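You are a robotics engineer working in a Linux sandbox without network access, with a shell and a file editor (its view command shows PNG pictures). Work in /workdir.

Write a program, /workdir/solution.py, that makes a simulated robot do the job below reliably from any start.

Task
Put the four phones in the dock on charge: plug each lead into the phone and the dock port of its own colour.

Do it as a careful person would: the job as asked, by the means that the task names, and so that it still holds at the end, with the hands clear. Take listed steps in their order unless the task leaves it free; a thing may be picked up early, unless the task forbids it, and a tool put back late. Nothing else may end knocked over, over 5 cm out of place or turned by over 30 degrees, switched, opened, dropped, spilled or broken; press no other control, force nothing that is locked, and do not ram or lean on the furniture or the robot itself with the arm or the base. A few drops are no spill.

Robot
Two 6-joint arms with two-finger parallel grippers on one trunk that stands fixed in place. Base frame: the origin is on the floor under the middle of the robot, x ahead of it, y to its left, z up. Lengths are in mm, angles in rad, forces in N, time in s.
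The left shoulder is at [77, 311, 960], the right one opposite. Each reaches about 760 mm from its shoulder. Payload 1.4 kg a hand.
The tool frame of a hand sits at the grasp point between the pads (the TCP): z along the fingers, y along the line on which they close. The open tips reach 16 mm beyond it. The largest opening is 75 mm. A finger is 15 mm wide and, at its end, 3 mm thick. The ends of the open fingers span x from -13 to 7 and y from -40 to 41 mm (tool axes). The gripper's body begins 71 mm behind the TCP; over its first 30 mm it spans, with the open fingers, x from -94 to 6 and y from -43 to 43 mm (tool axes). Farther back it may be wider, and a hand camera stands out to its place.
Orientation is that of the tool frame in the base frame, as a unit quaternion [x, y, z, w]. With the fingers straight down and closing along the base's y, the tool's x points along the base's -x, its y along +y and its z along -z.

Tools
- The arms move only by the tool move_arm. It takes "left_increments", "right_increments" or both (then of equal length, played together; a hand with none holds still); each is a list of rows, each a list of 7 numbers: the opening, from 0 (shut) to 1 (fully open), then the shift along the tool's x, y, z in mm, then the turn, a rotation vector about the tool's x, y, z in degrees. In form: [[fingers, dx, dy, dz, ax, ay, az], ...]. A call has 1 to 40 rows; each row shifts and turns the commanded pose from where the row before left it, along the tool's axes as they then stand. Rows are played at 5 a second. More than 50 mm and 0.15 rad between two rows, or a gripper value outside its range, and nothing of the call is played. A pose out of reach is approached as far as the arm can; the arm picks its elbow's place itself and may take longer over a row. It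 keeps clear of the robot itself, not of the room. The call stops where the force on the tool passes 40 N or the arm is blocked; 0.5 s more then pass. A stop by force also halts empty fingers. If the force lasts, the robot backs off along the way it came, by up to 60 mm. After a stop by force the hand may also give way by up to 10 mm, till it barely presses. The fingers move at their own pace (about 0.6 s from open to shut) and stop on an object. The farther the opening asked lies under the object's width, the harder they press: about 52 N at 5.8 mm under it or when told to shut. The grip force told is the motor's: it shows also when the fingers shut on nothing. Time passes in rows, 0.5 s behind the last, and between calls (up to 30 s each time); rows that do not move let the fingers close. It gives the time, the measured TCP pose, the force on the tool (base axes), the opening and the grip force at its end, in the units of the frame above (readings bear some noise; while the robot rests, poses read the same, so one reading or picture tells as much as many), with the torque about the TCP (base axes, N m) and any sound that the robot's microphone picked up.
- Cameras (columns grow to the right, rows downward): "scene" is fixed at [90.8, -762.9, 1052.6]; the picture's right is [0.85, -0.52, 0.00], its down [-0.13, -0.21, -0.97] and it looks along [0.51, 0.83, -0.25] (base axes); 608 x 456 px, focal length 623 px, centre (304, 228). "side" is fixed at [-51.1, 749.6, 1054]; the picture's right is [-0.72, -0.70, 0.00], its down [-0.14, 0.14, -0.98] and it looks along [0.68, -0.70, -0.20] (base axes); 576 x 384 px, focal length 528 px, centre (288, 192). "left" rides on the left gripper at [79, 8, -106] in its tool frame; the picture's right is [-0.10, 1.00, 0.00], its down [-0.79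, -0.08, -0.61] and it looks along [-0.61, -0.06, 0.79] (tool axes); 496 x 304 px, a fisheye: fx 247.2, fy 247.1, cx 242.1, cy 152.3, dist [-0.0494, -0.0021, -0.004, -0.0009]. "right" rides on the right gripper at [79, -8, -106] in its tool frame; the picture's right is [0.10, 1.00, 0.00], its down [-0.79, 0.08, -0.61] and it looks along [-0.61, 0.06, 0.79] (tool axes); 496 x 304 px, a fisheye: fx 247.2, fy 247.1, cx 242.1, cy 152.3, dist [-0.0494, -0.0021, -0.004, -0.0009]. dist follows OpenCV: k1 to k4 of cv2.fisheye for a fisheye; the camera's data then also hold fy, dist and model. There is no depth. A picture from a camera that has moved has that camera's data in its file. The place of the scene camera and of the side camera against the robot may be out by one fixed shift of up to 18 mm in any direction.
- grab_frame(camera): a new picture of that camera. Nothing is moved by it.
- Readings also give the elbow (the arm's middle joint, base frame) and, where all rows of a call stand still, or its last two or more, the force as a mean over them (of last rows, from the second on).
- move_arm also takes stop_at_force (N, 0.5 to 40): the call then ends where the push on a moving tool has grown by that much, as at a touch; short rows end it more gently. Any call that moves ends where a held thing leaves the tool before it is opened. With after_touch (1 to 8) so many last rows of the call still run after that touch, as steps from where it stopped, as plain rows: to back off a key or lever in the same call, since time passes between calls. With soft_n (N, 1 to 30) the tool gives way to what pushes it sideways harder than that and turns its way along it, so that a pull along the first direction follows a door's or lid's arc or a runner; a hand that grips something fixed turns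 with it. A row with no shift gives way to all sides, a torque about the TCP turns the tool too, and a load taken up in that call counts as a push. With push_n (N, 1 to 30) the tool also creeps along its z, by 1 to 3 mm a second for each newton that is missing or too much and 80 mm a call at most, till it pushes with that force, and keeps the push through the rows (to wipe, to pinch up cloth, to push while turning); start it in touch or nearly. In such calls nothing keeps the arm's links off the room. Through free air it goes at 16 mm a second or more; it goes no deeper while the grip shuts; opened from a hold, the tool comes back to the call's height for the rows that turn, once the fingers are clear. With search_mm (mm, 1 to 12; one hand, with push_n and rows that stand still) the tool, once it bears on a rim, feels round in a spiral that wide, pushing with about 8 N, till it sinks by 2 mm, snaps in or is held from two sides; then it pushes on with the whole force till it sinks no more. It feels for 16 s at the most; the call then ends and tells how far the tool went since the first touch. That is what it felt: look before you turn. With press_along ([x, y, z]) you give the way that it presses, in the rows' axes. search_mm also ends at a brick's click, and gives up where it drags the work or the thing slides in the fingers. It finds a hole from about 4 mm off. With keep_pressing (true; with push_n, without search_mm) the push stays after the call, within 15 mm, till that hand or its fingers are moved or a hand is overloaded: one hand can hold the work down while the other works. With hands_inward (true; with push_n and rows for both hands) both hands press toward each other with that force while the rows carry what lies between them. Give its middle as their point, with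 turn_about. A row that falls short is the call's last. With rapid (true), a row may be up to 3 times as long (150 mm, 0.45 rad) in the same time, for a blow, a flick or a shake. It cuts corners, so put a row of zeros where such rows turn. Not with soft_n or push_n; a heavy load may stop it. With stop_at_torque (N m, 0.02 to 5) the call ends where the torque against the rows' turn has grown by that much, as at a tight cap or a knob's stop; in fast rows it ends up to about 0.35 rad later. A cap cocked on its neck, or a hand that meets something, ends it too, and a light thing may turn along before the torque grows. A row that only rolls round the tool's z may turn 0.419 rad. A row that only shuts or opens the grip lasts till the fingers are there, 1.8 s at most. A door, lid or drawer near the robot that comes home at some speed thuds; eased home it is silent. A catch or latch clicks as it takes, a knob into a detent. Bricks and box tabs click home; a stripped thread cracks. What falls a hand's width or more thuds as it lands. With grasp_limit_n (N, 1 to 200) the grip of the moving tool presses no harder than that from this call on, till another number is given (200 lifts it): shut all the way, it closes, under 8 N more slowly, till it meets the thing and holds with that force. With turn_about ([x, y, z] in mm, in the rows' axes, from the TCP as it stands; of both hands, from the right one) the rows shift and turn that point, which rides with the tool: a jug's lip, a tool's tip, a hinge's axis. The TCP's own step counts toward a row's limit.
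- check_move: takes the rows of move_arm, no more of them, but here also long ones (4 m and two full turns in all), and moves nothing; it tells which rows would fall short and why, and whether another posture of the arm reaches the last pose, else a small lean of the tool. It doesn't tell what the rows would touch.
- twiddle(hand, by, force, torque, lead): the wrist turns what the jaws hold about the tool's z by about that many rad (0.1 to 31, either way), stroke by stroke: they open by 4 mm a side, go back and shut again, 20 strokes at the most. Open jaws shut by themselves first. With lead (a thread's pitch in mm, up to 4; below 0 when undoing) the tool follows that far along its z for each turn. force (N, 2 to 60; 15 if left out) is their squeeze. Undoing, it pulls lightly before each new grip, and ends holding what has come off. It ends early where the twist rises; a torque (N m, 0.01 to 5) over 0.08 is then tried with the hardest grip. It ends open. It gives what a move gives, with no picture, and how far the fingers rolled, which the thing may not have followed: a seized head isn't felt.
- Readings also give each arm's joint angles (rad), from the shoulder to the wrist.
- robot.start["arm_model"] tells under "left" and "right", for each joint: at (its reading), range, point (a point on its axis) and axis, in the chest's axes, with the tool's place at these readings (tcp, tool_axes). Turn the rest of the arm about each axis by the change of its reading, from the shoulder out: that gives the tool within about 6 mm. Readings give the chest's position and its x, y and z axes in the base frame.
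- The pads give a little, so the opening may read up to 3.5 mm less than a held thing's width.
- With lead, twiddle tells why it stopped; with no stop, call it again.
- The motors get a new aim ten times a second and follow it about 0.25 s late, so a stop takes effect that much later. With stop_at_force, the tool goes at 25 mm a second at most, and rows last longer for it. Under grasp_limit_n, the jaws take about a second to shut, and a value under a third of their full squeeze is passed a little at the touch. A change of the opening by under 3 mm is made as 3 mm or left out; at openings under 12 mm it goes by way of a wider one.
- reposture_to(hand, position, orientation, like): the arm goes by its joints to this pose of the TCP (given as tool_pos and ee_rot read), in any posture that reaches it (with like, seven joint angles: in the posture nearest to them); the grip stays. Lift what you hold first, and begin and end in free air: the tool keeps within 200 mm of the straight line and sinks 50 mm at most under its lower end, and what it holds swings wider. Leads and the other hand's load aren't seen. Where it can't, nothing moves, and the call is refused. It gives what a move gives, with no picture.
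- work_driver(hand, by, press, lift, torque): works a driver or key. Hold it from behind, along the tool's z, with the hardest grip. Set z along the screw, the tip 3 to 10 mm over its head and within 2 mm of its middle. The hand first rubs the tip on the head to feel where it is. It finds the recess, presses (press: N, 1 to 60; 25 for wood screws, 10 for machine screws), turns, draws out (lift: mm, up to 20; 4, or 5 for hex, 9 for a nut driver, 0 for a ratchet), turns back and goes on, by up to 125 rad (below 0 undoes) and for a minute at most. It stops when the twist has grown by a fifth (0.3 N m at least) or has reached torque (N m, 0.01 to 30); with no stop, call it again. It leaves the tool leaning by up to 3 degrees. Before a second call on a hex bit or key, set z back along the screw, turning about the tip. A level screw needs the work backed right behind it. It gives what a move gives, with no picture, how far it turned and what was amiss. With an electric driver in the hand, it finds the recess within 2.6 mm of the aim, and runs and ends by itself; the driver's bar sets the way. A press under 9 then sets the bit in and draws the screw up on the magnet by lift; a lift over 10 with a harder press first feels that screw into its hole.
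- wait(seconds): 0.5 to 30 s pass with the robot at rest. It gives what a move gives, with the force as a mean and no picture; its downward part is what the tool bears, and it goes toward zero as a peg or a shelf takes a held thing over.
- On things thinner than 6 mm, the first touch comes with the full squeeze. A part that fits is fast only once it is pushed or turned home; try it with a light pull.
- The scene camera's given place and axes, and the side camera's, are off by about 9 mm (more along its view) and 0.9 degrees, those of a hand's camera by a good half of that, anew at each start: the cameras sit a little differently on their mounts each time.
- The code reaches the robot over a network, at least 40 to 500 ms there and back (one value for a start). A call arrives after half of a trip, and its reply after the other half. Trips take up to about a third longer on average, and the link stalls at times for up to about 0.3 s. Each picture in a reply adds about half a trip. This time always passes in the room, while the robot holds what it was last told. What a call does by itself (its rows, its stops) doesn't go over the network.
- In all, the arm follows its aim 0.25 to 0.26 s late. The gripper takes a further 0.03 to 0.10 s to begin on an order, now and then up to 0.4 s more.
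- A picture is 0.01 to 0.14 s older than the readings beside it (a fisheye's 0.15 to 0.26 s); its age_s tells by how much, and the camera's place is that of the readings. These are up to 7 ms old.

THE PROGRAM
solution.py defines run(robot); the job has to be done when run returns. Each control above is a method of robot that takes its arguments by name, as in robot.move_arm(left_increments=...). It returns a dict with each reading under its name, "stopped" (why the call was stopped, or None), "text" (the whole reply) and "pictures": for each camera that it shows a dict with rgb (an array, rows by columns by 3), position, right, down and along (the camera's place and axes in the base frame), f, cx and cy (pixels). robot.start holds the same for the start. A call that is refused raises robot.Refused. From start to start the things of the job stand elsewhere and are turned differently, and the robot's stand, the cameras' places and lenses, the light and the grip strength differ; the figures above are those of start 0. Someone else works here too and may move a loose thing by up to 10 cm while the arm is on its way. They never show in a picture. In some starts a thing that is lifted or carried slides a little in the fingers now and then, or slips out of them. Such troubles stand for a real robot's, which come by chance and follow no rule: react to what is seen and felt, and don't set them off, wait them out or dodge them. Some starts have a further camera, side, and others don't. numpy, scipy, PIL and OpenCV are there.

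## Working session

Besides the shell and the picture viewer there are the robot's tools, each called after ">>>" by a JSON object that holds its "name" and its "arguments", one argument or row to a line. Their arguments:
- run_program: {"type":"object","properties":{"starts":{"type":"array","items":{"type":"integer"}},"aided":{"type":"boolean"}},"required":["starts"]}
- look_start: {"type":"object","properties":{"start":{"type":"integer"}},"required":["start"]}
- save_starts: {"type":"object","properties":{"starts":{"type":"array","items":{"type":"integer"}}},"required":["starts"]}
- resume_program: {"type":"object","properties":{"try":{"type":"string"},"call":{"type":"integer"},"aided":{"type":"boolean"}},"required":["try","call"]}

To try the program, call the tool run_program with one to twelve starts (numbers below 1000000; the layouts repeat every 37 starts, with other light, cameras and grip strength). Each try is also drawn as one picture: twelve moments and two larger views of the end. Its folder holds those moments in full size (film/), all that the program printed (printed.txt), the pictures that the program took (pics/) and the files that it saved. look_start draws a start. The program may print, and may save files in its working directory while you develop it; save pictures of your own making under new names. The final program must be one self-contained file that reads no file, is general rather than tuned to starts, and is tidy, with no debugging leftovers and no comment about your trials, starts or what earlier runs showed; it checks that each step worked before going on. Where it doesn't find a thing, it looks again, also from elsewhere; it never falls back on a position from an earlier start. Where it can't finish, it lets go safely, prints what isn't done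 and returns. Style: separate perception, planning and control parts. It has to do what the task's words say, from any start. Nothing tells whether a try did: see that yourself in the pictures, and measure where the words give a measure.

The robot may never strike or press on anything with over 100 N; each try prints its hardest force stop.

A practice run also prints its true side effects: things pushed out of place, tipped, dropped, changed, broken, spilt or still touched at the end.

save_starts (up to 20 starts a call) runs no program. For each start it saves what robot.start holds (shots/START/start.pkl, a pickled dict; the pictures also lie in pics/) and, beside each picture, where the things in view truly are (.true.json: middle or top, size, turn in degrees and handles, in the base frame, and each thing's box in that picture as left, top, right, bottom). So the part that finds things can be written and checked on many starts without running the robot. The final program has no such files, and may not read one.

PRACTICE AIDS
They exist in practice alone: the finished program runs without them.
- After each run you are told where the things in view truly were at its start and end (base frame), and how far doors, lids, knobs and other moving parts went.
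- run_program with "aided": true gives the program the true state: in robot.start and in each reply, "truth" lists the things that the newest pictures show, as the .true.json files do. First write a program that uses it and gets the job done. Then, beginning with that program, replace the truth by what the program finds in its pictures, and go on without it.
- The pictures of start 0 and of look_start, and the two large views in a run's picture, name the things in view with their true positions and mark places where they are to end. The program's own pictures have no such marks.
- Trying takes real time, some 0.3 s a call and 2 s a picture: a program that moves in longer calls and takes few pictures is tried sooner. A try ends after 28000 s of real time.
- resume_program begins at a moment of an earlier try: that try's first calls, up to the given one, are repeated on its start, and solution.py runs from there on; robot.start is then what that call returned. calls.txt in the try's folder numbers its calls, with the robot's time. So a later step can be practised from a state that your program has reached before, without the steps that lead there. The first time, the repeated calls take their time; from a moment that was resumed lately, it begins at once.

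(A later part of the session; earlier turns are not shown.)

```bash
cd /workdir; cat src/e_control.py
```

```text
# ======================================================================================
# Control
# ======================================================================================

HOLD_FORCE = 23.0
# Force and pitch of the pushes on a plug, one after another; the last ones rock a plug that jams.
STRAIGHT_PUSHES = ((6, 0), (10, 0), (13, 0), (15, 0), (17, 0), (19, 0), (21, 0))
ROCKING_PUSHES = ((20, 4), (20, -4), (22, 8), (22, -8), (23, 0))
# A tip that has not gone on into its port at this force stands on the rim.
ENTRY_FORCE = 17
AIM_OFFSETS = ((0, -0.3), (0, -1.5), (0, 1.2), (1.5, -0.3), (-1.5, -0.3))
# A hand that touches the bench lies about this much higher than the camera makes it.
TOUCH_HEIGHT = 1.0


class Arm:
    """One arm with its gripper and camera, moved by true hand poses in the dock frame."""

    def __init__(self, robot, side, dock):
        self.robot, self.side, self.dock = robot, side, dock
        self.sign = 1 if side == "left" else -1
        self.chain = Chain(robot.start, side)
        self.calibration = Calibration(self.chain, level(0, 0, BENCH_HEIGHT))
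        self.partner = self.sighting = self.load = self.braced = None
        self.opening = FULL_OPENING
        self.note(robot.start)
        self.command = self.read
        self.mount = self.given_mount = invert(self.read) @ Picture(robot.start["pictures"][side]).read_pose

    def note(self, reply):
        tool = frame(Rotation.from_quat(reply[self.side + "_ee_rot"]).as_matrix(), reply[self.side + "_tool_pos"])
        self.read = tool @ frame(origin=TIP_CORNER)
        self.angles = self.chain.inverse(self.read, np.array(reply[self.side + "_joint angles"])[Chain.JOINTS])[0]
        self.width = reply[self.side + "_gripper_width"]
        self.force = np.array(reply[self.side + "_force"])

    @property
    def hand(self):
        return self.calibration.hand(self.angles)

    @property
    def shoulder(self):
        return carry(invert(self.calibration.dock), self.chain.points[0])

    @property
    def camera(self):
        return self.hand @ self.mount

    def reading_for(self, hand):
        return self.chain.forward(self.calibration.angles(hand, self.angles)[0])[0]

    def rows_through(self, readings, speed=None):
        """Rows that ease from pose to pose; without a speed, one long row for each."""
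        rows, to_tool, angles = [], frame(origin=-TIP_CORNER), self.chain.inverse(self.command, self.angles)[0]
        for start, end in zip([self.command] + readings, readings):
            move = untwist(invert(start @ to_tool) @ end @ to_tool)
            before, angles = angles, self.chain.inverse(end, angles)[0]
            length = max(np.linalg.norm(move[:3]), 6 * np.linalg.norm(move[3:]), 300 * np.abs(angles - before).max())
            count = 1 + int(8 * length / speed) if speed else 1
            shift = move[:3]
            for share in np.diff(-np.cos(np.linspace(0, np.pi, count + 1)) / 2):
                rows.append([self.opening / FULL_OPENING, *(share * shift).tolist(), *(share * move[3:]).tolist()])
                shift = shift @ twist([0, 0, 0, *share * move[3:]])[:3, :3]
        return rows

    def play(self, readings, speed=60, rest=2):
        """Send the arm through poses as its motors read them, then let it come to rest."""
        rows = self.rows_through(readings, speed) + [[self.opening / FULL_OPENING] + [0.0] * 6] * rest
        for first in range(0, len(rows), 40):
            before = self.read
            reply = self.robot.move_arm(**{self.side + "_increments": rows[first:first + 40]})
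            self.note(reply)
            self.dock.hear(reply)
            moved = untwist(invert(before) @ self.read)
            self.calibration.travel(np.linalg.norm(moved[:3]) + 3 * np.linalg.norm(moved[3:]))
            if reply["stopped"]:
                self.partner.note(reply)
                self.partner.command = self.partner.read
            if reply["stopped"] or "out of reach" in reply["text"]:
                self.command = self.read
                raise Trouble(f"the {self.side} arm was held up")
        if readings:
            self.command = readings[-1]

    def move(self, *hands, speed=100):
        """Go through poses in free air; part of the lag that is left is allowed for from then on."""
        self.play([self.reading_for(hand) for hand in hands], speed, rest=4)
        self.command = shifted(self.command, (self.read[:3, 3] - self.command[:3, 3]) / 2)

    def rise(self):
        """Lift a low hand straight up, leaning it otherwise on the way if the arm needs that."""
        if self.hand[2, 3] < TRAVEL_HEIGHT - 10:
            tops = [at_height(self.hand, TRAVEL_HEIGHT) @ twist([0, 0, 0, 0, turn, 0]) for turn in (0, 10, -10, 20, -20)]
            self.move(next((top for top in tops if self.can_reach(top)), tops[0]), speed=230)

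    def fly(self, hand, opening):
        """Go up, across and down to a pose; the fingers open wide only well above the things."""
        if opening > self.opening + 10:
            self.rise()
        self.opening = opening
        self.move(*route(self.hand, hand), speed=230)

    def spans(self, hand):
        """Whether the joints get to a pose with the elbow still bent and none at its end."""
        angles, miss = self.calibration.angles(hand, self.angles)
        return miss < 0.5 and angles[2] > 0.3 and np.abs(angles[:, None] - self.chain.limits).min() > 0.06

    def can_reach(self, *hands):
        """Whether the arm gets through these poses without meeting the robot itself."""
        if not all(self.spans(hand) for hand in hands):
            return False
        rows = self.rows_through([self.reading_for(hand) for hand in hands])
        return "fall short" not in self.robot.check_move(**{self.side + "_increments": rows})["text"]

    def fly_near(self, hand):
        """Go with open fingers to a high pose, or as near to it as the arm gets with ease."""
        self.rise()
        easy = (self.shoulder + (330, -self.sign * 40, 0) - hand[:3, 3]) * (1, 1, 0)
        for share, lean in sorted(itertools.product(np.arange(0, 1, 0.08), range(0, 31, 3)), key=lambda way: way[0] + way[1] / 40):
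            nearer = shifted(hand, share * easy) @ twist([0, 0, 0, 0, -lean, 0])
            if self.spans(shifted(nearer, (20, 0, 0))) and self.can_reach(*route(self.hand, nearer)):
                return self.fly(nearer, FULL_OPENING)
        raise Trouble(f"the {self.side} arm has no way to go")

    def brace(self):
        """Before bearing on something, note the command and by how much the joints trail it."""
        self.braced = self.command, self.chain.inverse(self.command, self.angles)[0] - self.angles

    def press(self, hand, force, point=(0, 0, 0)):
        """Bear with a force at a point of the hand, which is to have this pose under it.

        The joints are springs: each is aimed on by its unloaded lag and by its share of the load.
        """
        force = self.calibration.dock[:3, :3] @ force
        load = self.chain.forward(self.angles)[1].T @ np.r_[force, np.cross(self.read[:3, :3] @ point, force)]
        aim = self.calibration.angles(hand, self.angles)[0] + self.braced[1] + load / Chain.STIFFNESS
        self.play([self.chain.forward(aim)[0]])

    def ease_off(self, shift):
        """If the arm bears on something, take it back to where it was braced, and on by a shift."""
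        if self.braced:
            command, self.braced = self.braced[0], None
            self.calibration.loosen_dock(1.5)
            self.play([shifted(command, self.calibration.dock[:3, :3] @ shift)], speed=50)

    def set_opening(self, opening):
        self.opening, self.load = opening, None
        self.play([], rest=3)

    def settle(self, hand, point=(0, 0, 0), tolerance=(1.0, 1.0, 1.0), tries=5):
        """Work off the joints' lag until a point of the hand is where this pose puts it, or meets something."""
        free = self.force
        for _ in range(tries):
            miss = carry(hand, point) - carry(self.hand, point)
            there = np.all(np.abs(miss) < tolerance) and np.linalg.norm(untwist(invert(hand) @ self.hand)[3:]) < 1.2
            if there or np.linalg.norm(self.force - free) > 14:
                return
            self.play([self.reading_for(hand) @ invert(self.read) @ self.command], rest=1)

    def photograph(self):
        picture = Picture(self.robot.grab_frame(camera=self.side)["pictures"][self.side])
        picture.hide_fingers(invert(self.mount), self.width)
        if self.load is not None:
            picture.hide(carry(invert(self.mount), self.load))
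        return picture

    def look(self, play=0.5):
        """Take a picture; if it shows the dock, learn from it where the hand is."""
        self.calibration.loosen(play)
        picture, hand = self.photograph(), self.hand
        self.sighting = fit_dock(picture, hand, self.mount, self.calibration.doubt(self.angles),
                                 self.dock.paints, self.dock.plug_boxes())
        if self.sighting:
            self.calibration.absorb(self.angles, hand @ twist(self.sighting.values), self.sighting.information)
        return picture


def locate_dock(arm):
    """Find the dock and where the camera sits on the hand, and calibrate the arm on both."""
    pictures = []
    for x, y, z, yaw, tilt in ((330, 90, 200, 0, 15), (330, -20, 220, 0, 20), (380, 120, 200, -10, 25), (300, 200, 240, -15, 10)):
        arm.calibration = Calibration(arm.chain, level(0, 0, BENCH_HEIGHT))
        arm.fly_near(hand_pose((x, arm.sign * y, z), arm.sign * yaw, tilt))
        found = search_dock(arm.photograph(), arm.read @ arm.mount)
        if found is None:
            continue
        arm.calibration = Calibration(arm.chain, found[0])
        mount = None
        while mount is None and len(pictures) < 6:
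            arm.fly_near(hand_pose((20 - 15 * len(pictures), arm.sign * (300 + 20 * len(pictures)), 130), 0, 0))
            pictures.append(arm.photograph())
            mount = find_camera_mount(pictures, arm.given_mount)
        if mount is None:
            break
        arm.mount, arm.dock.paints = mount, found[1]
        sightings = 0
        for x, y, z, yaw, tilt in ((-30, 100, 150, 0, 5), (-20, 30, 130, 0, 15), (-10, 60, 105, 20, 25), (-15, 190, 105, -25, 10)):
            arm.fly_near(hand_pose((x, arm.sign * y, z), arm.sign * yaw, tilt))
            arm.look()
            sightings += arm.sighting is not None
        if sightings >= 3 and arm.sighting:
            return
        pictures = pictures[-1:]
    raise Trouble(f"the {arm.side} camera did not find the dock")


def park(arm):
    """Take the load off the hand, lift it straight up and take it aside."""
    arm.ease_off(2 * X_AXIS)
    aside = hand_pose((20, arm.sign * 300, 150), 0, 5)
    if apart(arm.hand, aside) > 20:
        arm.fly_near(aside)


def push_dock_back(arm, distance):
    """Slide the dock away from the robot by the middle of its front, pushing no harder than it takes."""
    touching = hand_pose((-12, 0, 25), 0, 30)
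    before = shifted(touching, -8 * X_AXIS)
    if not arm.can_reach(*route(arm.hand, before)):
        raise Trouble("there is no room to push the dock back")
    arm.fly(at_height(before, 75), 0)
    sight_dock(arm)
    arm.move(before, speed=60)
    arm.brace()
    force, pushed = 4.0, 0.0
    while pushed < distance + 2 and force < 30:
        arm.press(shifted(touching, (pushed + 3) * X_AXIS), force * X_AXIS)
        earlier, pushed = pushed, max(0.0, arm.hand[0, 3] - touching[0, 3])
        force += 3.0 * (pushed < earlier + 2)
    arm.ease_off((pushed - 4) * X_AXIS)
    park(arm)


def touch_bench(arm, hand):
    """Lower the fingertips from a little above this pose till they stand lightly on the bench."""
    above = shifted(hand, 6 * Z_AXIS)
    arm.move(above, speed=60)
    arm.settle(above)
    lag, free = invert(arm.read) @ arm.command, arm.force[2]
    for height in np.arange(2.0, -15, -2.0):
        before = arm.hand[2, 3]
        arm.play([arm.reading_for(shifted(hand, height * Z_AXIS)) @ lag], rest=1)
        behind, sunk, push = arm.hand[2, 3] - height, before - arm.hand[2, 3], arm.force[2] - free
        if (behind > 2.6 and sunk < 1.2) or (behind > 1 and push > 10):
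            if push > 8:
                arm.play([arm.reading_for(at_height(hand, arm.hand[2, 3] - 0.5)) @ lag], rest=1)
            return
    raise Trouble("the fingers did not meet the bench")


def pick_up(arm, grip):
    """Take a lying plug from just above it. Returns its pose in the hand."""
    shape, paint, pose = grip.plug.shape, grip.plug.paint, grip.plug.pose
    stance = invert(flat(pose)) @ grip.hand
    hand = flat(pose) @ level(-2.5, 0, 0) @ stance
    for tries_left in (2, 1, 0):
        touch_bench(arm, hand)
        picture = arm.look()
        pose = at_height(pose, arm.hand[2, 3] - hand[2, 3] - TOUCH_HEIGHT + shape.height / 2)
        refined = refine_plug(picture, arm.camera, shape, paint, pose)
        if refined is not None:
            pose = refined
        elif paint_shown(picture, arm.camera, shape, paint, pose) < 0.5:
            raise Trouble("the plug is not between the fingers")
        hand = flat(pose) @ stance
        miss = (arm.hand[:3, 3] - hand[:3, 3]) @ flat(pose)[:3, :3]
        if (abs(miss[0]) < 2 and abs(miss[1]) < 3) or not tries_left:
            break
        arm.move(shifted(arm.hand, 6 * Z_AXIS), speed=60)
    # The closing pads turn the plug in line with them and draw it to their middle.
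    bench = flat(arm.hand, arm.hand[2, 3] - hand[2, 3] - TOUCH_HEIGHT) @ invert(flat(stance))
    held = invert(arm.hand) @ bench @ level(-miss[0], 0, shape.height / 2)
    close_on(arm, shape, held, play=6.0 if grip.way else 1.8)
    return held


def close_on(arm, shape, held, play=1.8):
    """Shut the fingers on a plug; open them again unless they feel its width."""
    opening = arm.opening
    arm.set_opening(0)
    width = arm.width
    if abs(width - (shape.width - 1.2)) > play:
        arm.set_opening(opening)
        raise Trouble(f"the grip closed to {width:.1f} mm on the {shape.name} plug")
    arm.load = plug_hull(shape, held)


def pinch_cord(arm, grip):
    """Take the cord of a lying plug from just above it."""
    site = flat(grip.hand)
    found = BenchMap(arm.look(), arm.camera, arm.dock.boxes(), site[:3, 3], 50).cord_near(grip.plug.paint, site)
    if found is None:
        raise Trouble("the cord is not where it was")
    hand = found @ invert(site) @ grip.hand
    if clearance(carry(hand, hand_hull(grip.opening)), arm.dock.boxes()) < 1:
        raise Trouble("the cord lies too near the dock")
    touch_bench(arm, hand)
    arm.set_opening(0)


def put_down(arm, way):
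    """Set down what the fingers hold at the end of a way, and lift them clear of it."""
    try:
        arm.move(*way[:-1])
        touch_bench(arm, way[-1])
    finally:
        arm.set_opening(arm.width + 10)
        arm.move(shifted(arm.hand, HOVER_HEIGHT * Z_AXIS))


def check_hold(arm, shape):
    if arm.width < shape.width - 4:
        raise Trouble("the plug slipped out of the fingers")


def sight_dock(arm):
    """A picture that shows the dock where it is expected."""
    for play in (0.5, 2.0):
        picture = arm.look(play)
        if arm.sighting:
            return picture
    raise Trouble("the dock is not where it was")


def examine_plug(arm, shape, paint, held, port):
    """The pose that a plug has in the hand now, after it was taken as held."""
    check_hold(arm, shape)
    now = find_held_plug(arm.look(), arm.mount, shape, paint, held)
    if now is None:
        raise Trouble("the plug does not show between the fingers")
    if np.linalg.norm(untwist(invert(held) @ now)[3:]) > 15 or not can_plug_in(arm, shape, now, port):
        raise Trouble("the plug has tipped in the fingers")
    arm.load = plug_hull(shape, now)
    return now


def hold_dock(arm, port_y):
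    """Press the dock down with shut fingers, so that it stays put while a plug is pushed in."""
    hand = next((pose for pose in hold_poses(arm, port_y) if arm.can_reach(*route(arm.hand, pose))), None)
    if hand is None:
        raise Trouble("the other hand cannot reach the dock to hold it")
    above = shifted(hand, 16 * Z_AXIS)
    arm.fly(above, 0)
    arm.look()
    arm.settle(above, tolerance=(3, 1, 3))
    arm.brace()
    for share in (0, 0.5, 1):
        arm.press(at_height(hand, min(RAIL_TOP, arm.hand[2, 3])), -share * HOLD_FORCE * Z_AXIS)
    if arm.force[2] < HOLD_FORCE / 3:
        raise Trouble("the holding hand does not bear on the dock")


def line_up(arm, shape, held, aim):
    """Bring the tip of the held plug onto the axis of a port, then just before it."""
    gap = max(5.0, -carry(arm.hand @ held, shape.tip * X_AXIS)[0])
    arm.move(*(before_port(aim, shape, distance) @ invert(held) for distance in (gap, 5.0)), speed=60)
    sight_dock(arm)
    goal = before_port(aim, shape, 2.0) @ invert(held)
    for _ in range(6):
        arm.settle(goal, carry(held, shape.tip * X_AXIS), (1.0, 0.4, 0.4), tries=3)
        check_hold(arm, shape)
        sight_dock(arm)
        miss = untwist(invert(aim) @ arm.hand @ held @ level(shape.tip + 2.0, 0, 0))
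        if np.all(np.abs(miss) < (1.5, 0.6, 0.7, 1.5, 1.5, 1.5)):
            break


def push_in(arm, shape, held, aim, pushes):
    """Creep along a port till the plug's tip meets something, push with growing force till it
    snaps home, then take the force off. Returns whether the tip went into the port."""
    tip, snaps = carry(held, shape.tip * X_AXIS), arm.dock.snaps

    def depth():
        return carry(invert(aim) @ arm.hand, tip)[0]

    def hand_for(goal, pitch=0):
        return aim @ twist([0, 0, 0, 0, pitch, 0]) @ level(goal - shape.tip, 0, 0) @ invert(held)

    for goal in depth() + np.arange(1.5, 7, 1.5):
        arm.brace()
        depths = [depth()]
        arm.settle(hand_for(goal), tip, (0.6, 0.4, 0.4), tries=2)
        if depth() < goal - 1 or depth() > 3:
            break
    calibration, entered, trim = copy.deepcopy(arm.calibration), depth() > 4, np.zeros(3)
    with contextlib.suppress(Trouble):
        for force, pitch in pushes:
            arm.press(hand_for(max(depths[-1], 0) + 1.5, pitch), force * X_AXIS + trim, tip)
            if arm.dock.snaps > snaps:
                break
            arm.look(1.5)
            if arm.sighting:
                depths.append(depth())
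                entered |= depths[-1] > min(max(depths[1], 0) + 1.2, 4.5)
                if force >= ENTRY_FORCE and not entered:
                    break
            # Make up for what the felt push lacks; a hand that bears upwards would tip the plug and jam it.
            lacking = force * X_AXIS + arm.force @ arm.calibration.dock[:3, :3]
            trim = np.clip(trim + 0.6 * (lacking - np.clip(lacking, -1.5, 1.5)), (0, 0, -10), (9, 0, 0))
    if arm.dock.snaps > snaps:
        entered, depths[1:] = True, [shape.tip]
    arm.calibration = calibration
    # The joints' friction leaves the fingers a little high when the load comes off.
    arm.ease_off((depths[-1] - depths[0] if entered else -2, 0, -1))
    return entered


def insert(arm, shape, paint, held, port):
    """Plug the held plug in, trying again a little aside where it meets the rim."""
    plain_view = arm.hand
    for y, z in AIM_OFFSETS:
        aim = shifted(port, (0, y, z))
        now = examine_plug(arm, shape, paint, held, port)
        line_up(arm, shape, now, aim)
        if push_in(arm, shape, now, aim, STRAIGHT_PUSHES + ROCKING_PUSHES):
            return
        arm.move(before_port(aim, shape, 5) @ invert(now), plain_view, speed=60)
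        arm.settle(plain_view, tolerance=(3, 5, 3), tries=2)
    raise Trouble("the plug would not go in")


def grasp_in_port(arm, shape, pose):
    """Take hold of a plug that stands part way in its port. Returns its pose in the hand."""
    held = holding(shape, GRIP_TILTS[shape][-1])
    hand = pose @ invert(held)
    for height in (60, 14):
        arm.fly(shifted(hand, height * Z_AXIS), shape.width + 8)
        arm.look()
    sight_dock(arm)
    arm.move(hand, speed=60)
    arm.settle(hand)
    close_on(arm, shape, held)
    return held
```

```bash
cd /workdir; cat src/f_job.py
```

```text
# ======================================================================================
# The job
# ======================================================================================

# The inner leads go first, so that no plug is carried past the plugs of another lead.
SLOT_ORDER = (1, 0, 2, 3)
ROUNDS, TRIES_A_ROUND = 3, 10
# How far a plug may seem to stand out; more is allowed once it has been pressed home, as phones have some play.
HOME_TOLERANCE, LATCHED_TOLERANCE = 1.5, 3.2


class Job:
    """Each arm plugs in the leads on its side while the other holds the dock."""

    def __init__(self, robot):
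        self.dock = Dock()
        self.left, self.right = Arm(robot, "left", self.dock), Arm(robot, "right", self.dock)
        self.left.partner, self.right.partner = self.right, self.left
        self.plugged = set()

    def arms_for(self, slot):
        return (self.left, self.right) if DOCK_PORTS_Y[slot] > 0 else (self.right, self.left)

    def loose(self, slot):
        return [shape for shape in (WIDE, SLIM) if (slot, shape) not in self.plugged]

    def find_dock(self):
        for arm in (self.left, self.right):
            locate_dock(arm)
            park(arm)

    def get_ready(self):
        self.right.fly_near(hand_pose((330, -400, 230), 0, 10))
        self.find_dock()
        distance = plan_room([self.arms_for(slot)[0] for slot in range(4)])
        if distance:
            with self.attempt():
                push_dock_back(self.left, distance)
                self.find_dock()

    def look_for_lead(self, arm, slot, known, target=None):
        """Bring what is known of a lead's lying plugs up to date; target is the one under the hand."""
        picture, paint = arm.look(), self.dock.paints[slot]
        middle, radius = (target.pose[:3, 3], 110) if target else (arm.camera[:3, 3] + 100 * X_AXIS, 220)
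        bench = BenchMap(picture, arm.camera, self.dock.boxes(), middle, radius)
        seen = find_plugs(picture, arm.camera, bench, paint, self.loose(slot))
        for shape, plug in list(known.items()):
            if any(apart(plug.pose, other.pose) < 12 for other in seen.values()):
                del known[shape]
            elif plug is target and paint_shown(picture, arm.camera, shape, paint, plug.pose) < 0.5:
                del known[shape]
            elif plug is target:
                seen.pop(shape, None)
        known.update(seen)

    @staticmethod
    def grips(arm, slot, known, fussy):
        """The ways to go on with a lead's lying plugs, the best first; None for those that don't work.

        The plug next to the dock should go ahead: the other then trails without making a loop.
        """
        plugs = sorted(known.values(), key=lambda plug: abs(plug.pose[1, 3]))
        for plug, uncrowded in itertools.product(plugs, (True, False) if fussy else (False,)):
            port, others = port_pose(slot, plug.shape), [other for other in plugs if other is not plug]
            yield plan_grip(arm, plug, port, uncrowded)
            if arm.can_reach(*route(arm.hand, port_approach(plug.shape, port, GRIP_TILTS[plug.shape][-1], 4))):
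                yield plan_shift(arm, plug, others, uncrowded)
                yield plan_pull(arm, plug, others, uncrowded)

    def approach_lead(self, arm, slot, fussy, passed_over):
        """Find a lead's loose plugs and hover over the best grip after so many passed over. Returns it, or None."""
        known, poses = {}, survey_poses(arm.sign, DOCK_PORTS_Y[slot], len(self.loose(slot)) == 1)
        for pose in poses:
            arm.fly_near(pose)
            self.look_for_lead(arm, slot, known)
            for _ in range(5):
                if len(known) < len(self.loose(slot)) and pose is not poses[-1]:
                    break
                grip = next(itertools.islice(filter(None, self.grips(arm, slot, known, fussy)), passed_over, None), None)
                if grip is None:
                    return None
                hover = shifted(grip.hand, HOVER_HEIGHT * Z_AXIS)
                move = untwist(invert(arm.hand) @ hover)
                if np.linalg.norm(move[:3]) < 12 and np.linalg.norm(move[3:]) < 15 and arm.opening < grip.opening + 1:
                    return grip
                arm.fly(hover, grip.opening)
                if grip.on_cord:
                    return grip
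                self.look_for_lead(arm, slot, known, grip.plug)
        return None

    def let_go_in_port(self, slot, shape):
        arm, helper = self.arms_for(slot)
        self.dock.occupied.add((slot, shape))
        arm.set_opening(shape.width + 8)
        park(helper)
        arm.move(shifted(arm.hand, HOVER_HEIGHT * Z_AXIS), speed=60)

    def plug_in(self, slot, shape, held):
        arm, helper = self.arms_for(slot)
        port, snaps = port_pose(slot, shape), self.dock.snaps
        try:
            arm.move(*plan_carry(arm, shape, held, port))
            check_hold(arm, shape)
            hold_dock(helper, port[1, 3])
            insert(arm, shape, self.dock.paints[slot], held, port)
        except Trouble:
            if arm.width > 2:
                put_down(arm, plan_rest(arm, shape, held, port))
            raise
        if self.dock.snaps > snaps:
            self.dock.latched.add((slot, shape))
        self.let_go_in_port(slot, shape)

    def push_home(self, slot, shape, out):
        """Push a plug home that stands out of its port by this much."""
        arm, helper = self.arms_for(slot)
        port = port_pose(slot, shape)
        hold_dock(helper, port[1, 3])
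        try:
            push_in(arm, shape, grasp_in_port(arm, shape, shifted(port, -out * X_AXIS)), port, STRAIGHT_PUSHES)
            self.dock.latched.add((slot, shape))
        finally:
            self.let_go_in_port(slot, shape)

    def stand_out(self, slot, shape):
        """Look how far a plug stands out of its port: 0 if it is home, None if it is not seen in the port."""
        arm, port = self.arms_for(slot)[0], port_pose(slot, shape)
        tolerance, views = (LATCHED_TOLERANCE, 1) if (slot, shape) in self.dock.latched else (HOME_TOLERANCE, 2)
        outs = []
        for pose in port_views(arm.sign, port[1, 3]):
            arm.fly_near(pose)
            picture = sight_dock(arm)
            out = find_seated_plug(picture, invert(arm.sighting.pose), shape, self.dock.paints[slot], port)
            outs += [] if out is None else [out]
            if sum(out < tolerance for out in outs) >= views:
                return 0
        return max(np.median(outs), tolerance) if outs else None

    def verify(self, slot, shape):
        """See whether a plug is home, and push it home if it stands out."""
        out = self.stand_out(slot, shape)
        self.plugged.discard((slot, shape))
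        if out:
            self.push_home(slot, shape, out)
            out = self.stand_out(slot, shape)
        if out is None:
            self.dock.occupied.discard((slot, shape))
        elif out == 0:
            self.plugged.add((slot, shape))

    def recover(self):
        """Bring both hands clear, and find the dock anew if it has moved."""
        for arm in (self.left, self.right):
            park(arm)
        self.left.fly_near(hand_pose((-30, 100, 150), 0, 5))
        dock = self.left.calibration.dock
        self.left.look(2.0)
        sighted = self.left.sighting is not None
        park(self.left)
        if not sighted or apart(dock, self.left.calibration.dock) > 5:
            self.find_dock()

    @contextlib.contextmanager
    def attempt(self):
        """Tell of a step that goes wrong, and get ready to go on."""
        try:
            yield
        except Trouble as trouble:
            print(f"Setback: {trouble}.")
            self.recover()

    def advance(self, slot, fussy, passed_over):
        """Plug in one end of a lead, or shift it so that this can be done. Returns whether there was a way to."""
        arm = self.arms_for(slot)[0]
        for shape in self.loose(slot):
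            if (slot, shape) in self.dock.occupied:
                self.verify(slot, shape)
                return True
        grip = self.approach_lead(arm, slot, fussy, passed_over)
        if grip is None:
            return False
        held = pinch_cord(arm, grip) if grip.on_cord else pick_up(arm, grip)
        if grip.way:
            put_down(arm, grip.way)
        else:
            self.plug_in(slot, grip.plug.shape, held)
            self.verify(slot, grip.plug.shape)
        return True

    def connect(self, slot):
        """Plug in both ends of a lead, as far as that can be done now; a grip that fails twice is passed over."""
        park(self.arms_for(slot)[1])
        tries = setbacks = 0
        for _ in range(TRIES_A_ROUND):
            loose = len(self.loose(slot))
            if not loose:
                return
            setbacks += 1
            with self.attempt():
                if not self.advance(slot, tries < 2, (setbacks - 1) // 2):
                    return
                setbacks = 0
            tries = tries + 1 if len(self.loose(slot)) == loose else 0

    def work(self):
        self.get_ready()
        for _ in range(ROUNDS):
            for slot in SLOT_ORDER:
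                if self.loose(slot):
                    self.connect(slot)
            for slot, shape in sorted(self.plugged):
                with self.attempt():
                    park(self.arms_for(slot)[1])
                    self.verify(slot, shape)
            if len(self.plugged) == 8:
                return

    def finish(self):
        """Take the hands clear and tell what is left undone."""
        for arm in (self.left, self.right):
            with contextlib.suppress(Trouble):
                park(arm)
        for slot in range(4):
            lead = f"the {COLOURS[self.dock.paints[slot]]} lead" if self.dock.paints else f"lead {slot + 1}"
            for shape in self.loose(slot):
                print(f"Not done: the {shape.name} plug of {lead} is not in its port.")


def run(robot):
    job = Job(robot)
    try:
        job.work()
    except (Trouble, robot.Refused) as trouble:
        print(f"Giving up: {trouble}.")
    job.finish()
```

```bash
cd /workdir; cat src/b_perception.py
```

```text
# ======================================================================================
# Perception
# ======================================================================================

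# log(R/G) and log(B/G) of the four colours, then of grey, wood and other things around.
HUES = np.array([[0.2, -1.55], [0.42, 0.75], [-0.8, -0.5], [0.72, -1.1],
                 [0, 0], [0.14, -0.6], [-0.55, 0.12], [-0.45, 0.5], [0.8, -0.2], [-0.2, -0.5]])
DARK = -1

# Points on the edges of a model, with the way out of its paint, the way along the edge and the
# index of the paint's colour (or DARK).
Outline = namedtuple("Outline", "points outward along paint")
Fit = namedtuple("Fit", "values pose information inliers share")


def join(outlines):
    return Outline(*(np.concatenate(parts) for parts in zip(*outlines)))


def select(outline, keep):
    return Outline(*(part[keep] for part in outline))


def edge(start, end, places, outward, paint):
    start, end = np.asarray(start, float), np.asarray(end, float)
    count = len(places)
    return Outline(start + np.outer(places, end - start), np.tile(outward, (count, 1)).astype(float),
                   np.tile(unit(end - start), (count, 1)), np.full(count, paint))


def rectangle(middle, half_u, half_v, counts, paint, hole=False):
    """The outline of a painted rectangle, or of a rectangular hole in paint."""
    sides = []
    for across, along, count in ((half_v, half_u, counts[0]), (half_u, half_v, counts[1])):
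        places = np.linspace(0.14, 0.86, count) if count > 1 else [0.5]
        for side in (across, -across):
            sides.append(edge(middle + side - along, middle + side + along, places,
                              unit(-side if hole else side), paint))
    return join(sides)


def dock_outline(paints, eye, plug_boxes):
    """The coloured squares on the dock's front, the ports and the screens, as far as seen from eye."""
    front, top = [], []
    for slot, paint in enumerate(paints):
        port, phone_port = port_pose(slot, WIDE)[:3, 3], port_pose(slot, SLIM)[:3, 3]
        front += [rectangle(port - 0.8 * Z_AXIS, 15 * Y_AXIS, 14.65 * Z_AXIS, (8, 8), paint),
                  rectangle(port, 7.05 * Y_AXIS, 3.25 * Z_AXIS, (5, 1), paint, hole=True),
                  rectangle(phone_port, 5.5 * Y_AXIS, 2.2 * Z_AXIS, (4, 2), paint, hole=True)]
        screen = np.array([69.8, phone_port[1], DOCK_TOP])
        top.append(rectangle(screen, 63.7 * X_AXIS, 30.5 * Y_AXIS, (14, 6), paint, hole=True))
    outline = join([select(face, unit(eye - face.points) @ normal > 0.14)
                    for face, normal in ((join(front), -X_AXIS), (join(top), Z_AXIS))])
    return select(outline, in_sight(outline.points, eye, plug_boxes))


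def fingertip_outline(opening):
    """The fingertips as the hand's own camera sees them, in the hand frame."""
    parts = []
    for side in (1, -1):
        corners = np.array([[0, 5.6, -16], [0, 2.75, 0], [0, 0, 0], [-11, 0, -0.2], [-23, 0, -13.6]])
        corners[:, 1] = side * (corners[:, 1] + opening / 2)
        places = (np.linspace(0.05, 0.88, 8), (0.35, 0.5, 0.65), np.linspace(0.25, 0.9, 4), np.linspace(0.15, 0.95, 6))
        outwards = (side * Y_AXIS, Z_AXIS, -side * Y_AXIS, -side * Y_AXIS)
        parts += [edge(a, b, p, o, DARK) for a, b, p, o in zip(corners, corners[1:], places, outwards)]
    return join(parts)


def plug_outline(shape, paint, eye):
    """The silhouette of a plug's body from eye, less what its cord hides.

    The plug frame has its origin where the metal tip leaves the body, and x along the tip.
    """
    half = np.array([shape.length, shape.width, shape.height]) / 2 - PLUG_ROUNDING
    middle = np.array([-shape.length / 2, 0, 0])
    parts = []
    for axis, count in enumerate((7, 9, 4)):
        along = np.eye(3)[axis]
        for signs in itertools.product((1, -1), repeat=2):
            corner = np.insert(np.array(signs, float), axis, 0.0)
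            centre = middle + corner * half
            normal = unit(np.cross(along, eye - centre))
            normal *= np.sign(normal @ corner)
            if np.all(normal * corner >= 0):
                rim, reach = centre + PLUG_ROUNDING * normal, along * (half[axis] - 0.8)
                parts.append(edge(rim - reach, rim + reach, np.linspace(0, 1, count), normal, paint))
    outline = join(parts)
    cord = np.outer(-shape.length - np.arange(0, 22, 2.0), X_AXIS) - eye
    sights = unit(outline.points - eye)
    misses = np.linalg.norm(np.cross(sights[:, None], cord[None]), axis=2)
    return select(outline, (misses > np.interp(np.arange(11), (0, 5), (4.2, 3.3))).all(axis=1))


class Picture:
    """A picture of a hand camera, with its lens and a map of how like each colour it is."""

    def __init__(self, data):
        self.rgb = data["rgb"].astype(np.float32)
        self.focal = np.array([data["f"], data.get("fy", data["f"])])
        self.centre = np.array([data["cx"], data["cy"]])
        self.lens = np.r_[np.array(data["dist"])[::-1], 1.0]
        self.read_pose = frame(rotation_of([data["right"], data["down"], data["along"]]), data["position"])
        smooth = cv2.GaussianBlur(self.rgb, (0, 0), 0.7) + 3
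        self.hue = np.log(smooth[..., [0, 2]] / smooth[..., 1:2])
        distance = ((self.hue[:, :, None] - HUES.astype(np.float32)) ** 2).sum(axis=-1) / (2 * 0.22 ** 2)
        weight = np.exp(distance.min(axis=-1, keepdims=True) - distance)
        self.brightness = smooth.max(axis=-1)
        lit = (cv2.GaussianBlur(self.brightness, (0, 0), 1.5) > 12).astype(np.float32)
        self.visible = cv2.erode(lit, np.ones((7, 7), np.uint8), borderValue=0)
        self.likeness = (weight / weight.sum(axis=-1, keepdims=True))[..., :4] * lit[..., None]

    def project(self, points):
        radius = np.hypot(points[..., 0], points[..., 1]) + 1e-9
        angle = np.arctan2(radius, points[..., 2])
        bent = np.where(angle < 1.45, angle * np.polyval(self.lens, angle ** 2), 9.0)
        return points[..., :2] * (bent / radius)[..., None] * self.focal + self.centre

    @staticmethod
    def sample(image, pixels):
        flat = pixels.reshape(-1, 2).astype(np.float32)
        grid = np.vstack([flat, np.zeros((-len(flat) % 512, 2), np.float32)]).reshape(-1, 512, 2)
        values = cv2.remap(image, grid, None, cv2.INTER_LINEAR).reshape(-1, *image.shape[2:])
        return values[:len(flat)].reshape(pixels.shape[:-1] + image.shape[2:])

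    def hide(self, points):
        """Take what a body with these corners covers out of the visible part."""
        hull = cv2.convexHull(np.rint(self.project(points)).astype(np.int32))
        cv2.fillConvexPoly(self.visible, hull, 0.0)
        cv2.polylines(self.visible, [hull], True, 0.0, 3)

    def hide_fingers(self, hand_in_camera, opening):
        for side in (1, -1):
            rings = [[[x, side * (opening / 2 + y), z] for x, y in ((0, 0), (0, thick), (far, 0), (far / 2, thick))]
                     for z, far, thick in FINGER_SECTIONS]
            for low, high in zip(rings, rings[1:]):
                self.hide(carry(hand_in_camera, low + high))


def find_edges(picture, pose, outline, reach, masked, on_bench):
    """Search across each point of an outline for its edge, up to reach pixels either way.

    Returns the places found, the directions of search and which of them can be trusted.
    """
    pixels = picture.project(carry(pose, outline.points))
    along = unit(picture.project(carry(pose, outline.points + outline.along)) - pixels)
    across = np.c_[along[:, 1], -along[:, 0]]
    scale = ((picture.project(carry(pose, outline.points + outline.outward)) - pixels) * across).sum(axis=1)
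    across *= np.sign(scale)[:, None]
    steps = np.arange(-reach - 3, reach + 3.01, 0.5)
    line = pixels[:, None] + steps[:, None] * across[:, None]
    rgb = sum(picture.sample(picture.rgb, line + 0.8 * k * along[:, None]) for k in (-1, 0, 1)) / 3
    change = 2 * gaussian_filter1d(rgb, 1.2, axis=1, order=1)
    contrast = np.linalg.norm(change - 0.6 * change.mean(axis=2, keepdims=True), axis=2)
    inner, outer = slice(2, -10), slice(10, -2)
    if DARK in outline.paint:
        light = rgb.max(axis=2)
        fitting = 1.0 * (light[:, outer] > 1.4 * light[:, inner]) * (light[:, inner] < 110)
    else:
        likeness = np.take_along_axis(picture.sample(picture.likeness, line), outline.paint[:, None, None], 2)[..., 0]
        colour = np.linalg.norm(rgb - rgb.mean(axis=2, keepdims=True), axis=2) * likeness
        fitting = np.where((likeness[:, inner] > 0.3) & (colour[:, outer] < 0.6 * colour[:, inner]), 1.0, 0.25 * (reach <= 2))
        if on_bench:
            hue = picture.sample(picture.hue, line)
            gain = ((hue[:, inner] - hue[:, outer]) * unit(HUES[outline.paint, None] - hue[:, outer])).sum(axis=2)
            plain = picture.sample(picture.likeness, line)[:, outer].sum(axis=2) < 0.3
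            fitting = np.maximum(fitting, plain * np.clip((gain - 0.06) / 0.25, 0, 1))
    fitting *= (contrast[:, 6:-6] >= contrast[:, 5:-7]) & (contrast[:, 6:-6] > contrast[:, 7:-5])
    score = fitting * contrast[:, 6:-6] * np.exp(-0.5 * (steps[6:-6] / (0.8 * reach)) ** 2)
    rows, best = np.arange(len(pixels)), score.argmax(axis=1) + 6
    before, peak, after = contrast[rows, best - 1], contrast[rows, best], contrast[rows, best + 1]
    offset = steps[best] + 0.25 * np.clip((before - after) / np.minimum(before - 2 * peak + after, -1e-6), -2, 2)
    seen = np.abs(scale) > 0.25
    if masked:
        seen &= picture.sample(picture.visible, pixels) > 0.99
    return pixels + offset[:, None] * across, across, seen & (score.max(axis=1) > 1.2), seen


def fit_outline(picture, outline, place, spread, start=None, reaches=(3, 2, 1.5), masked=True):
    """Fit a model's edges to a picture.

    place(values) is the model's pose in the camera, and the values are expected to be zero
    within spread. outline is an Outline, or a function of the camera's place in the model.
    """
    spread = np.asarray(spread, float)
    values = np.zeros(len(spread)) if start is None else np.array(start, float)
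    for reach in reaches:
        pose = place(values)
        edges = outline(invert(pose)[:3, 3]) if callable(outline) else outline
        found, across, good, seen = find_edges(picture, pose, edges, reach, masked, callable(outline))
        points, found, across = edges.points[good], found[good], across[good]
        noise = max(0.4, reach / 4)

        def misfit(trial):
            return ((picture.project(carry(place(trial), points)) - found) * across).sum(axis=1) / noise

        for _ in range(4):
            error = misfit(values)
            slopes = np.stack([(misfit(values + 0.01 * step) - error) / 0.01 for step in np.eye(len(values))], axis=1)
            weighted = slopes.T / (1 + error ** 2)
            information = weighted @ slopes / 2
            values -= np.linalg.solve(information + np.diag(spread ** -2), weighted @ error / 2 + values / spread ** 2)
    inliers = int((np.abs(misfit(values)) * noise < 0.7).sum())
    return Fit(values, place(values), information, inliers, inliers / max(1, seen.sum()))


def find_camera_mount(pictures, given_mount):
    """Where the camera truly sits on the hand, from pictures of the wide open fingers."""
    outline = fingertip_outline(FULL_OPENING)
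    lateral = np.arange(-15, 15.1, 1.5)
    shifts = np.array(list(itertools.product(lateral, lateral, np.arange(-27, 27.1, 3))))
    to_camera = invert(given_mount)
    rim = carry(to_camera, outline.points)[None] - shifts[:, None]
    outward = 1.3 * outline.outward @ to_camera[:3, :3].T
    lens = pictures[0]
    inside, outside = lens.project(rim - outward), lens.project(rim + outward)
    score = 0
    for picture in pictures:
        light = np.log(picture.brightness + 10)
        score = score + np.clip(picture.sample(light, outside) - picture.sample(light, inside), -0.3, 0.7).sum(axis=1)
    start = np.r_[shifts[score.argmax()], 0, 0, 0]
    fits = [fit_outline(picture, outline, lambda v: invert(given_mount @ twist(v)), [8, 8, 15, 0.4, 0.4, 0.4],
                        start, masked=False) for picture in pictures]
    best = max(fit.share for fit in fits)
    good = [fit.values for fit in fits if fit.share > 0.8 * best]
    return given_mount @ twist(np.median(good, axis=0)) if best > 0.8 else None


def dock_marks():
    """Points that show the colour of a slot (positive weight) or must not: x, y, z, slot, weight."""
    marks = []
    for slot, (port_y, phone_y) in enumerate(zip(DOCK_PORTS_Y, PHONE_PORTS_Y)):
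        marks += [(0, port_y + y, DOCK_PORT_Z + z, slot, 1.0) for y in (-10, 10) for z in (-9, 8)]
        marks += [(0, port_y + y, DOCK_PORT_Z + z, slot, -0.7) for y, z in ((-24, 0), (24, 0), (0, -23))]
        marks += [(0, phone_y + y, PHONE_PORT_Z + 1, slot, 1.0) for y in (-26, -14, 14, 26)]
        marks += [(x, phone_y + y, DOCK_TOP - 1, slot, 0.7) for x in (20, 55, 90, 125) for y in (-33.5, 33.5)]
        marks += [(x, phone_y + y, DOCK_TOP, slot, -0.7) for x in (22, 110) for y in (-16, 16)]
    return np.array(marks, float)


def score_dock_poses(picture, poses, blur):
    """For each pose of the dock in the camera, how well each slot shows each colour."""
    marks = dock_marks()
    points = np.einsum("kij,nj->kni", poses[:, :3, :3], marks[:, :3]) + poses[:, None, :3, 3]
    shown = picture.sample(cv2.GaussianBlur(picture.likeness, (0, 0), blur), picture.project(points))
    return (shown * marks[:, 4, None].astype(np.float32)).reshape(len(poses), 4, -1, 4).sum(axis=2)


def search_dock(picture, camera):
    """Search the bench for the dock. Returns its pose in camera's frame of reference and the
    colours of its slots from left to right, or None."""
    orders = np.array(list(itertools.permutations(range(4))))
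    to_camera = invert(camera)
    best, spans = np.array([470.0, 0.0, BENCH_HEIGHT, 0.0]), ((220, 7), (330, 7), (0, 1), (24, 6))
    for blur in (3.0, 1.5, 0.8):
        grid = best + np.array(list(itertools.product(*(np.arange(-s, s + 0.1, step) for s, step in spans))))
        turns = Rotation.from_rotvec(np.outer(grid[:, 3], Z_AXIS), degrees=True).as_matrix()
        poses = np.tile(np.eye(4), (len(grid), 1, 1))
        poses[:, :3, :3], poses[:, :3, 3] = turns, grid[:, :3]
        shown = np.concatenate([score_dock_poses(picture, to_camera @ part, blur)
                                for part in np.array_split(poses, 1 + len(poses) // 4000)])
        totals = shown[:, np.arange(4), orders].sum(axis=2)
        index, order = np.unravel_index(totals.argmax(), totals.shape)
        best, spans = grid[index], ((18, 3), (18, 3), (18, 6), (6, 1.5))
    if totals.max() < 14 or np.sort(shown[index, np.arange(4), orders[order]])[1] < 1.5:
        return None
    return level(*best), tuple(orders[order])


def fit_dock(picture, hand, mount, doubt, paints, plug_boxes):
    """Fit the dock's edges; the values are the correction of the expected hand pose, whose
    covariance is doubt."""
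    outline = dock_outline(paints, (hand @ mount)[:3, 3], plug_boxes)
    if len(outline.points) < 30:
        return None
    spread = 2 * np.sqrt(np.diag(doubt)) + 0.3

    def place(values):
        return invert(hand @ twist(values) @ mount)

    fit = fit_outline(picture, outline, place, spread)
    start, scatter = np.zeros(6), np.linalg.cholesky(doubt + 1e-4 * np.eye(6))
    if fit.share < 0.75:
        random = np.random.default_rng(0)
        for size, blur in ((1.3, 3.0), (0.5, 1.5), (0.2, 0.8)):
            trials = start + size * random.normal(size=(1500, 6)) @ scatter.T
            shown = score_dock_poses(picture, np.array([place(trial) for trial in trials]), blur)
            start = trials[shown[:, np.arange(4), paints].sum(axis=1).argmax()]
        fit = max(fit, fit_outline(picture, outline, place, spread, start, (5, 3, 2, 1.5)), key=lambda f: f.inliers)
    return fit if fit.share > 0.58 and fit.inliers > 35 else None


def fit_plug(picture, camera, shape, paint, pose, spread, reaches=(3, 2, 1.5), with_front=True):
    """Fit a plug's silhouette near an expected pose. Returns the fit and the pose found."""
    centre = frame(origin=(-shape.length / 2, 0, 0))

    def outline(eye):
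        edges = plug_outline(shape, paint, eye)
        return select(edges, with_front | (edges.points[:, 0] < -3))

    fit = fit_outline(picture, outline, lambda v: invert(camera) @ pose @ centre @ twist(v) @ invert(centre),
                      spread, reaches=reaches)
    return fit, camera @ fit.pose


class BenchMap:
    """A picture's colours laid out on the bench at the height of a lying plug, 1 mm a cell.

    What the fingers or the given boxes hide is left out.
    """

    def __init__(self, picture, camera, boxes, middle, radius):
        self.corner = np.asarray(middle[:2], float) - radius
        x, y = np.meshgrid(*(self.corner[:, None] + np.arange(2 * radius + 1)))
        cells, eye = np.dstack([x, y, np.full_like(x, 4.5)]), camera[:3, 3]
        pixels = picture.project(carry(invert(camera), cells))
        seen = (picture.sample(picture.visible, pixels) > 0.99) & (np.hypot(x - eye[0], y - eye[1]) < 2.2 * eye[2])
        self.seen = (seen & in_sight(cells, eye, boxes)).astype(np.float32)
        self.likeness = picture.sample(picture.likeness, pixels) * self.seen[..., None]

    def at(self, points):
        return Picture.sample(self.likeness, np.asarray(points)[..., :2] - self.corner)

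    def share_seen(self, points):
        return Picture.sample(self.seen, np.asarray(points)[..., :2] - self.corner).mean()

    def plug_candidates(self, paint, count):
        """The most plug-like places of a colour: the body's middle and its yaw."""
        x, y = np.meshgrid(*[np.arange(-24, 25.0)] * 2)
        yaws = np.arange(-180, 180, 7.5)
        image = np.ascontiguousarray(self.likeness[..., paint])
        scores = []
        for yaw in np.radians(yaws):
            along, across = x * np.cos(yaw) + y * np.sin(yaw), np.abs(y * np.cos(yaw) - x * np.sin(yaw))
            body = (np.abs(along) < 11) & (across < 5.5)
            neck = (along < -14) & (along > -22) & (across < 2)
            flank = (np.abs(along) < 12) & (across > 11) & (across < 15)
            ahead = (along > 17) & (along < 22) & (across < 7)
            kernel = sum(weight * part / part.sum() for weight, part in ((1, body), (0.3, neck), (-0.7, flank), (-0.5, ahead)))
            scores.append(cv2.filter2D(image, -1, kernel.astype(np.float32), borderType=cv2.BORDER_CONSTANT))
        score = np.max(scores, axis=0)
        peaks = np.argwhere((score == maximum_filter(score, 17)) & (score > 0.55))
        peaks = sorted(peaks, key=lambda peak: -score[tuple(peak)])[:count]
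        return [(self.corner + (column, row), yaws[np.argmax([s[row, column] for s in scores])]) for row, column in peaks]

    def follow_cord(self, paint, plug, shape):
        """Poses along the cord from a plug's rear, 5 mm apart, each with x towards the plug."""
        bends = np.array([0, -5, 5, -10, 10, -18, 18, -28, 28])
        point, yaw, sites = carry(plug, [-shape.length - 8, 0, 0])[:2], heading(plug), []
        for _ in range(26):
            ways = -np.c_[np.cos(np.radians(yaw + bends)), np.sin(np.radians(yaw + bends))]
            shown = np.sqrt(self.at(point + ways[:, None] * np.arange(3, 16, 2)[:, None])[..., paint]).mean(axis=1)
            best = np.argmax(shown - 0.002 * np.abs(bends))
            point, yaw = point + 5 * ways[best], yaw + bends[best]
            sites.append(level(*point, 0, yaw))
        return sites

    def cord_near(self, paint, site):
        """The pose of the cord next to an expected one, or None."""
        trials = [site @ level(0, y, 0, yaw) for y in np.arange(-16, 16.1, 1) for yaw in np.arange(-30, 31, 5)]
        strips = np.array([[[x, y, 0] for x in range(-12, 13, 2)] for y in (0, -1, 1, -6, 6)])
        scores = [self.at(carry(trial, strips))[..., paint].mean(axis=1) @ (0.4, 0.3, 0.3, -0.5, -0.5) for trial in trials]
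        return trials[np.argmax(scores)] if max(scores) > 0.25 else None


# A plug seen lying on the bench, with the map that it was found on.
Lying = namedtuple("Lying", "shape paint pose quality bench")


def find_plugs(picture, camera, bench, paint, shapes):
    """The plugs of one lead that a picture shows lying on the bench, by shape."""
    found = []
    for place, yaw in bench.plug_candidates(paint, 4):
        for shape in shapes:
            pose = level(*place, shape.height / 2, yaw) @ level(shape.length / 2, 0, 0)
            fit, pose = fit_plug(picture, camera, shape, paint, pose, [8, 8, 1.5, 2, 2, 15], (5, 3, 2, 1.5))
            rim = carry(pose, [[x, y, 0] for x in (-shape.length - 3, 2) for y in (-3, 3)])
            neck = bench.at(carry(pose, [[-shape.length - 4, 0, 0]]))[0, paint]
            if fit.share > 0.5 and fit.inliers >= 10 and bench.share_seen(rim) > 0.7 and neck > 0.3:
                found.append(Lying(shape, paint, pose, fit.share - abs(fit.values[2]) / 20, bench))
    readings = [(plug,) for plug in found] + [
        pair for pair in itertools.combinations(found, 2)
        if pair[0].shape is not pair[1].shape and apart(pair[0].pose, pair[1].pose) > 12]
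    best = max(readings, key=lambda plugs: sum(plug.quality - 0.45 for plug in plugs), default=())
    return {plug.shape: plug for plug in best}


def refine_plug(picture, camera, shape, paint, pose):
    """The pose of a plug that lies at a known height near an expected one, or None."""
    fits = [fit_plug(picture, camera, shape, paint, pose @ level(x, y, 0), [4, 4, 0.3, 1, 1, 4], (5, 3, 2, 1.5))
            for x, y in ((0, 0), (-7, 0), (7, 0), (0, 5), (0, -5), (-7, 5), (-7, -5))]
    fit, pose = max(fits, key=lambda entry: entry[0].inliers)
    return pose if fit.share > 0.45 and fit.inliers >= 10 else None


def paint_shown(picture, camera, shape, paint, pose):
    """How much of its colour shows on the rear half of a plug that is expected to have this pose."""
    rear = [[x - shape.length, y, shape.height / 2] for x in (1.5, 5, 9) for y in (-3.5, 0, 3.5)]
    return picture.sample(picture.likeness, picture.project(carry(invert(camera) @ pose, rear)))[:, paint].mean()


def find_held_plug(picture, mount, shape, paint, held):
    """The pose of a plug between the pads (in the hand frame), or None if it does not show.

    It was taken as held, but may have slid or tipped since. That shows in three edges: its tint
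    begins at the bottom of its rear and ends at the front of its top, and the light changes
    between these two faces.
    """
    eye = carry(invert(held), mount[:3, 3])
    pivot = frame(origin=(13 - shape.length, 0, 0))
    across = unit(np.cross(Y_AXIS, eye - pivot[:3, 3]))
    offsets = np.arange(-9, 9.01, 0.1)
    tint, top = picture.hue @ unit(HUES[paint]).astype(np.float32), shape.height / 2 - 0.3
    corners = np.array([[0.3 - shape.length, 0, -top], [0.3 - shape.length, 0, top], [-1.4, 0, top]])

    def step_in(image, corner, shares):
        line = corner + np.outer(shares, shape.width * Y_AXIS)
        pixels = picture.project(carry(invert(mount) @ held, line + offsets[:, None, None] * across))
        return 10 * gaussian_filter1d(picture.sample(image, pixels).mean(axis=1), 4, order=1)

    flanks, middle = np.array([-0.38, -0.32, -0.26, 0.26, 0.32, 0.38]), np.linspace(-0.33, 0.33, 9)
    steps = (np.minimum(step_in(tint, corners[0], flanks), 0.3),
             np.minimum(np.abs(step_in(np.log(picture.brightness + 5), corners[1], flanks)), 0.25),
             -2 * step_in(tint, corners[2], middle))
    best = (0, None, None)
    for pitch in np.arange(-30, 30.1, 0.5):
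        tipped = pivot @ twist([0, 0, 0, 0, pitch, 0]) @ invert(pivot)
        bottom, rear, front = (np.interp(offsets + moved, offsets, step) for moved, step in zip((carry(tipped, corners) - corners) @ across, steps))
        likely = 0.3 * np.exp(-(pitch / 5) ** 2 - (offsets / 1.5) ** 2) - (pitch / 50) ** 2
        score = (bottom + rear + front + likely) * (front > 0.2)
        if score.max() > best[0]:
            best = score.max(), pitch, offsets[score.argmax()] + (carry(tipped, corners[2]) - corners[2]) @ across
    if best[1] is None:
        return None
    tipped = pivot @ twist([0, 0, 0, 0, best[1] * np.clip(abs(best[1]) / 3 - 1, 0, 1), 0]) @ invert(pivot)
    return held @ shifted(tipped, (best[2] - (carry(tipped, corners[2]) - corners[2]) @ across) * across)


def find_seated_plug(picture, camera, shape, paint, port):
    """How far a plug stands out of its port, or None if it does not show there.

    Its front is left out of the fit, since the port around it has the same colour.
    """
    fits = [fit_plug(picture, camera, shape, paint, port @ level(-out, 0, 0), [4, 0.4, 0.3, 0.4, 1, 0.7], with_front=False)
            for out in (0, shape.tip / 2, shape.tip)]
    fit, pose = max(fits, key=lambda entry: entry[0].inliers)
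    if fit.share < 0.45 or fit.inliers < 9 or paint_shown(picture, camera, shape, paint, pose) < 0.5:
        return None
    return port[0, 3] - pose[0, 3]
```

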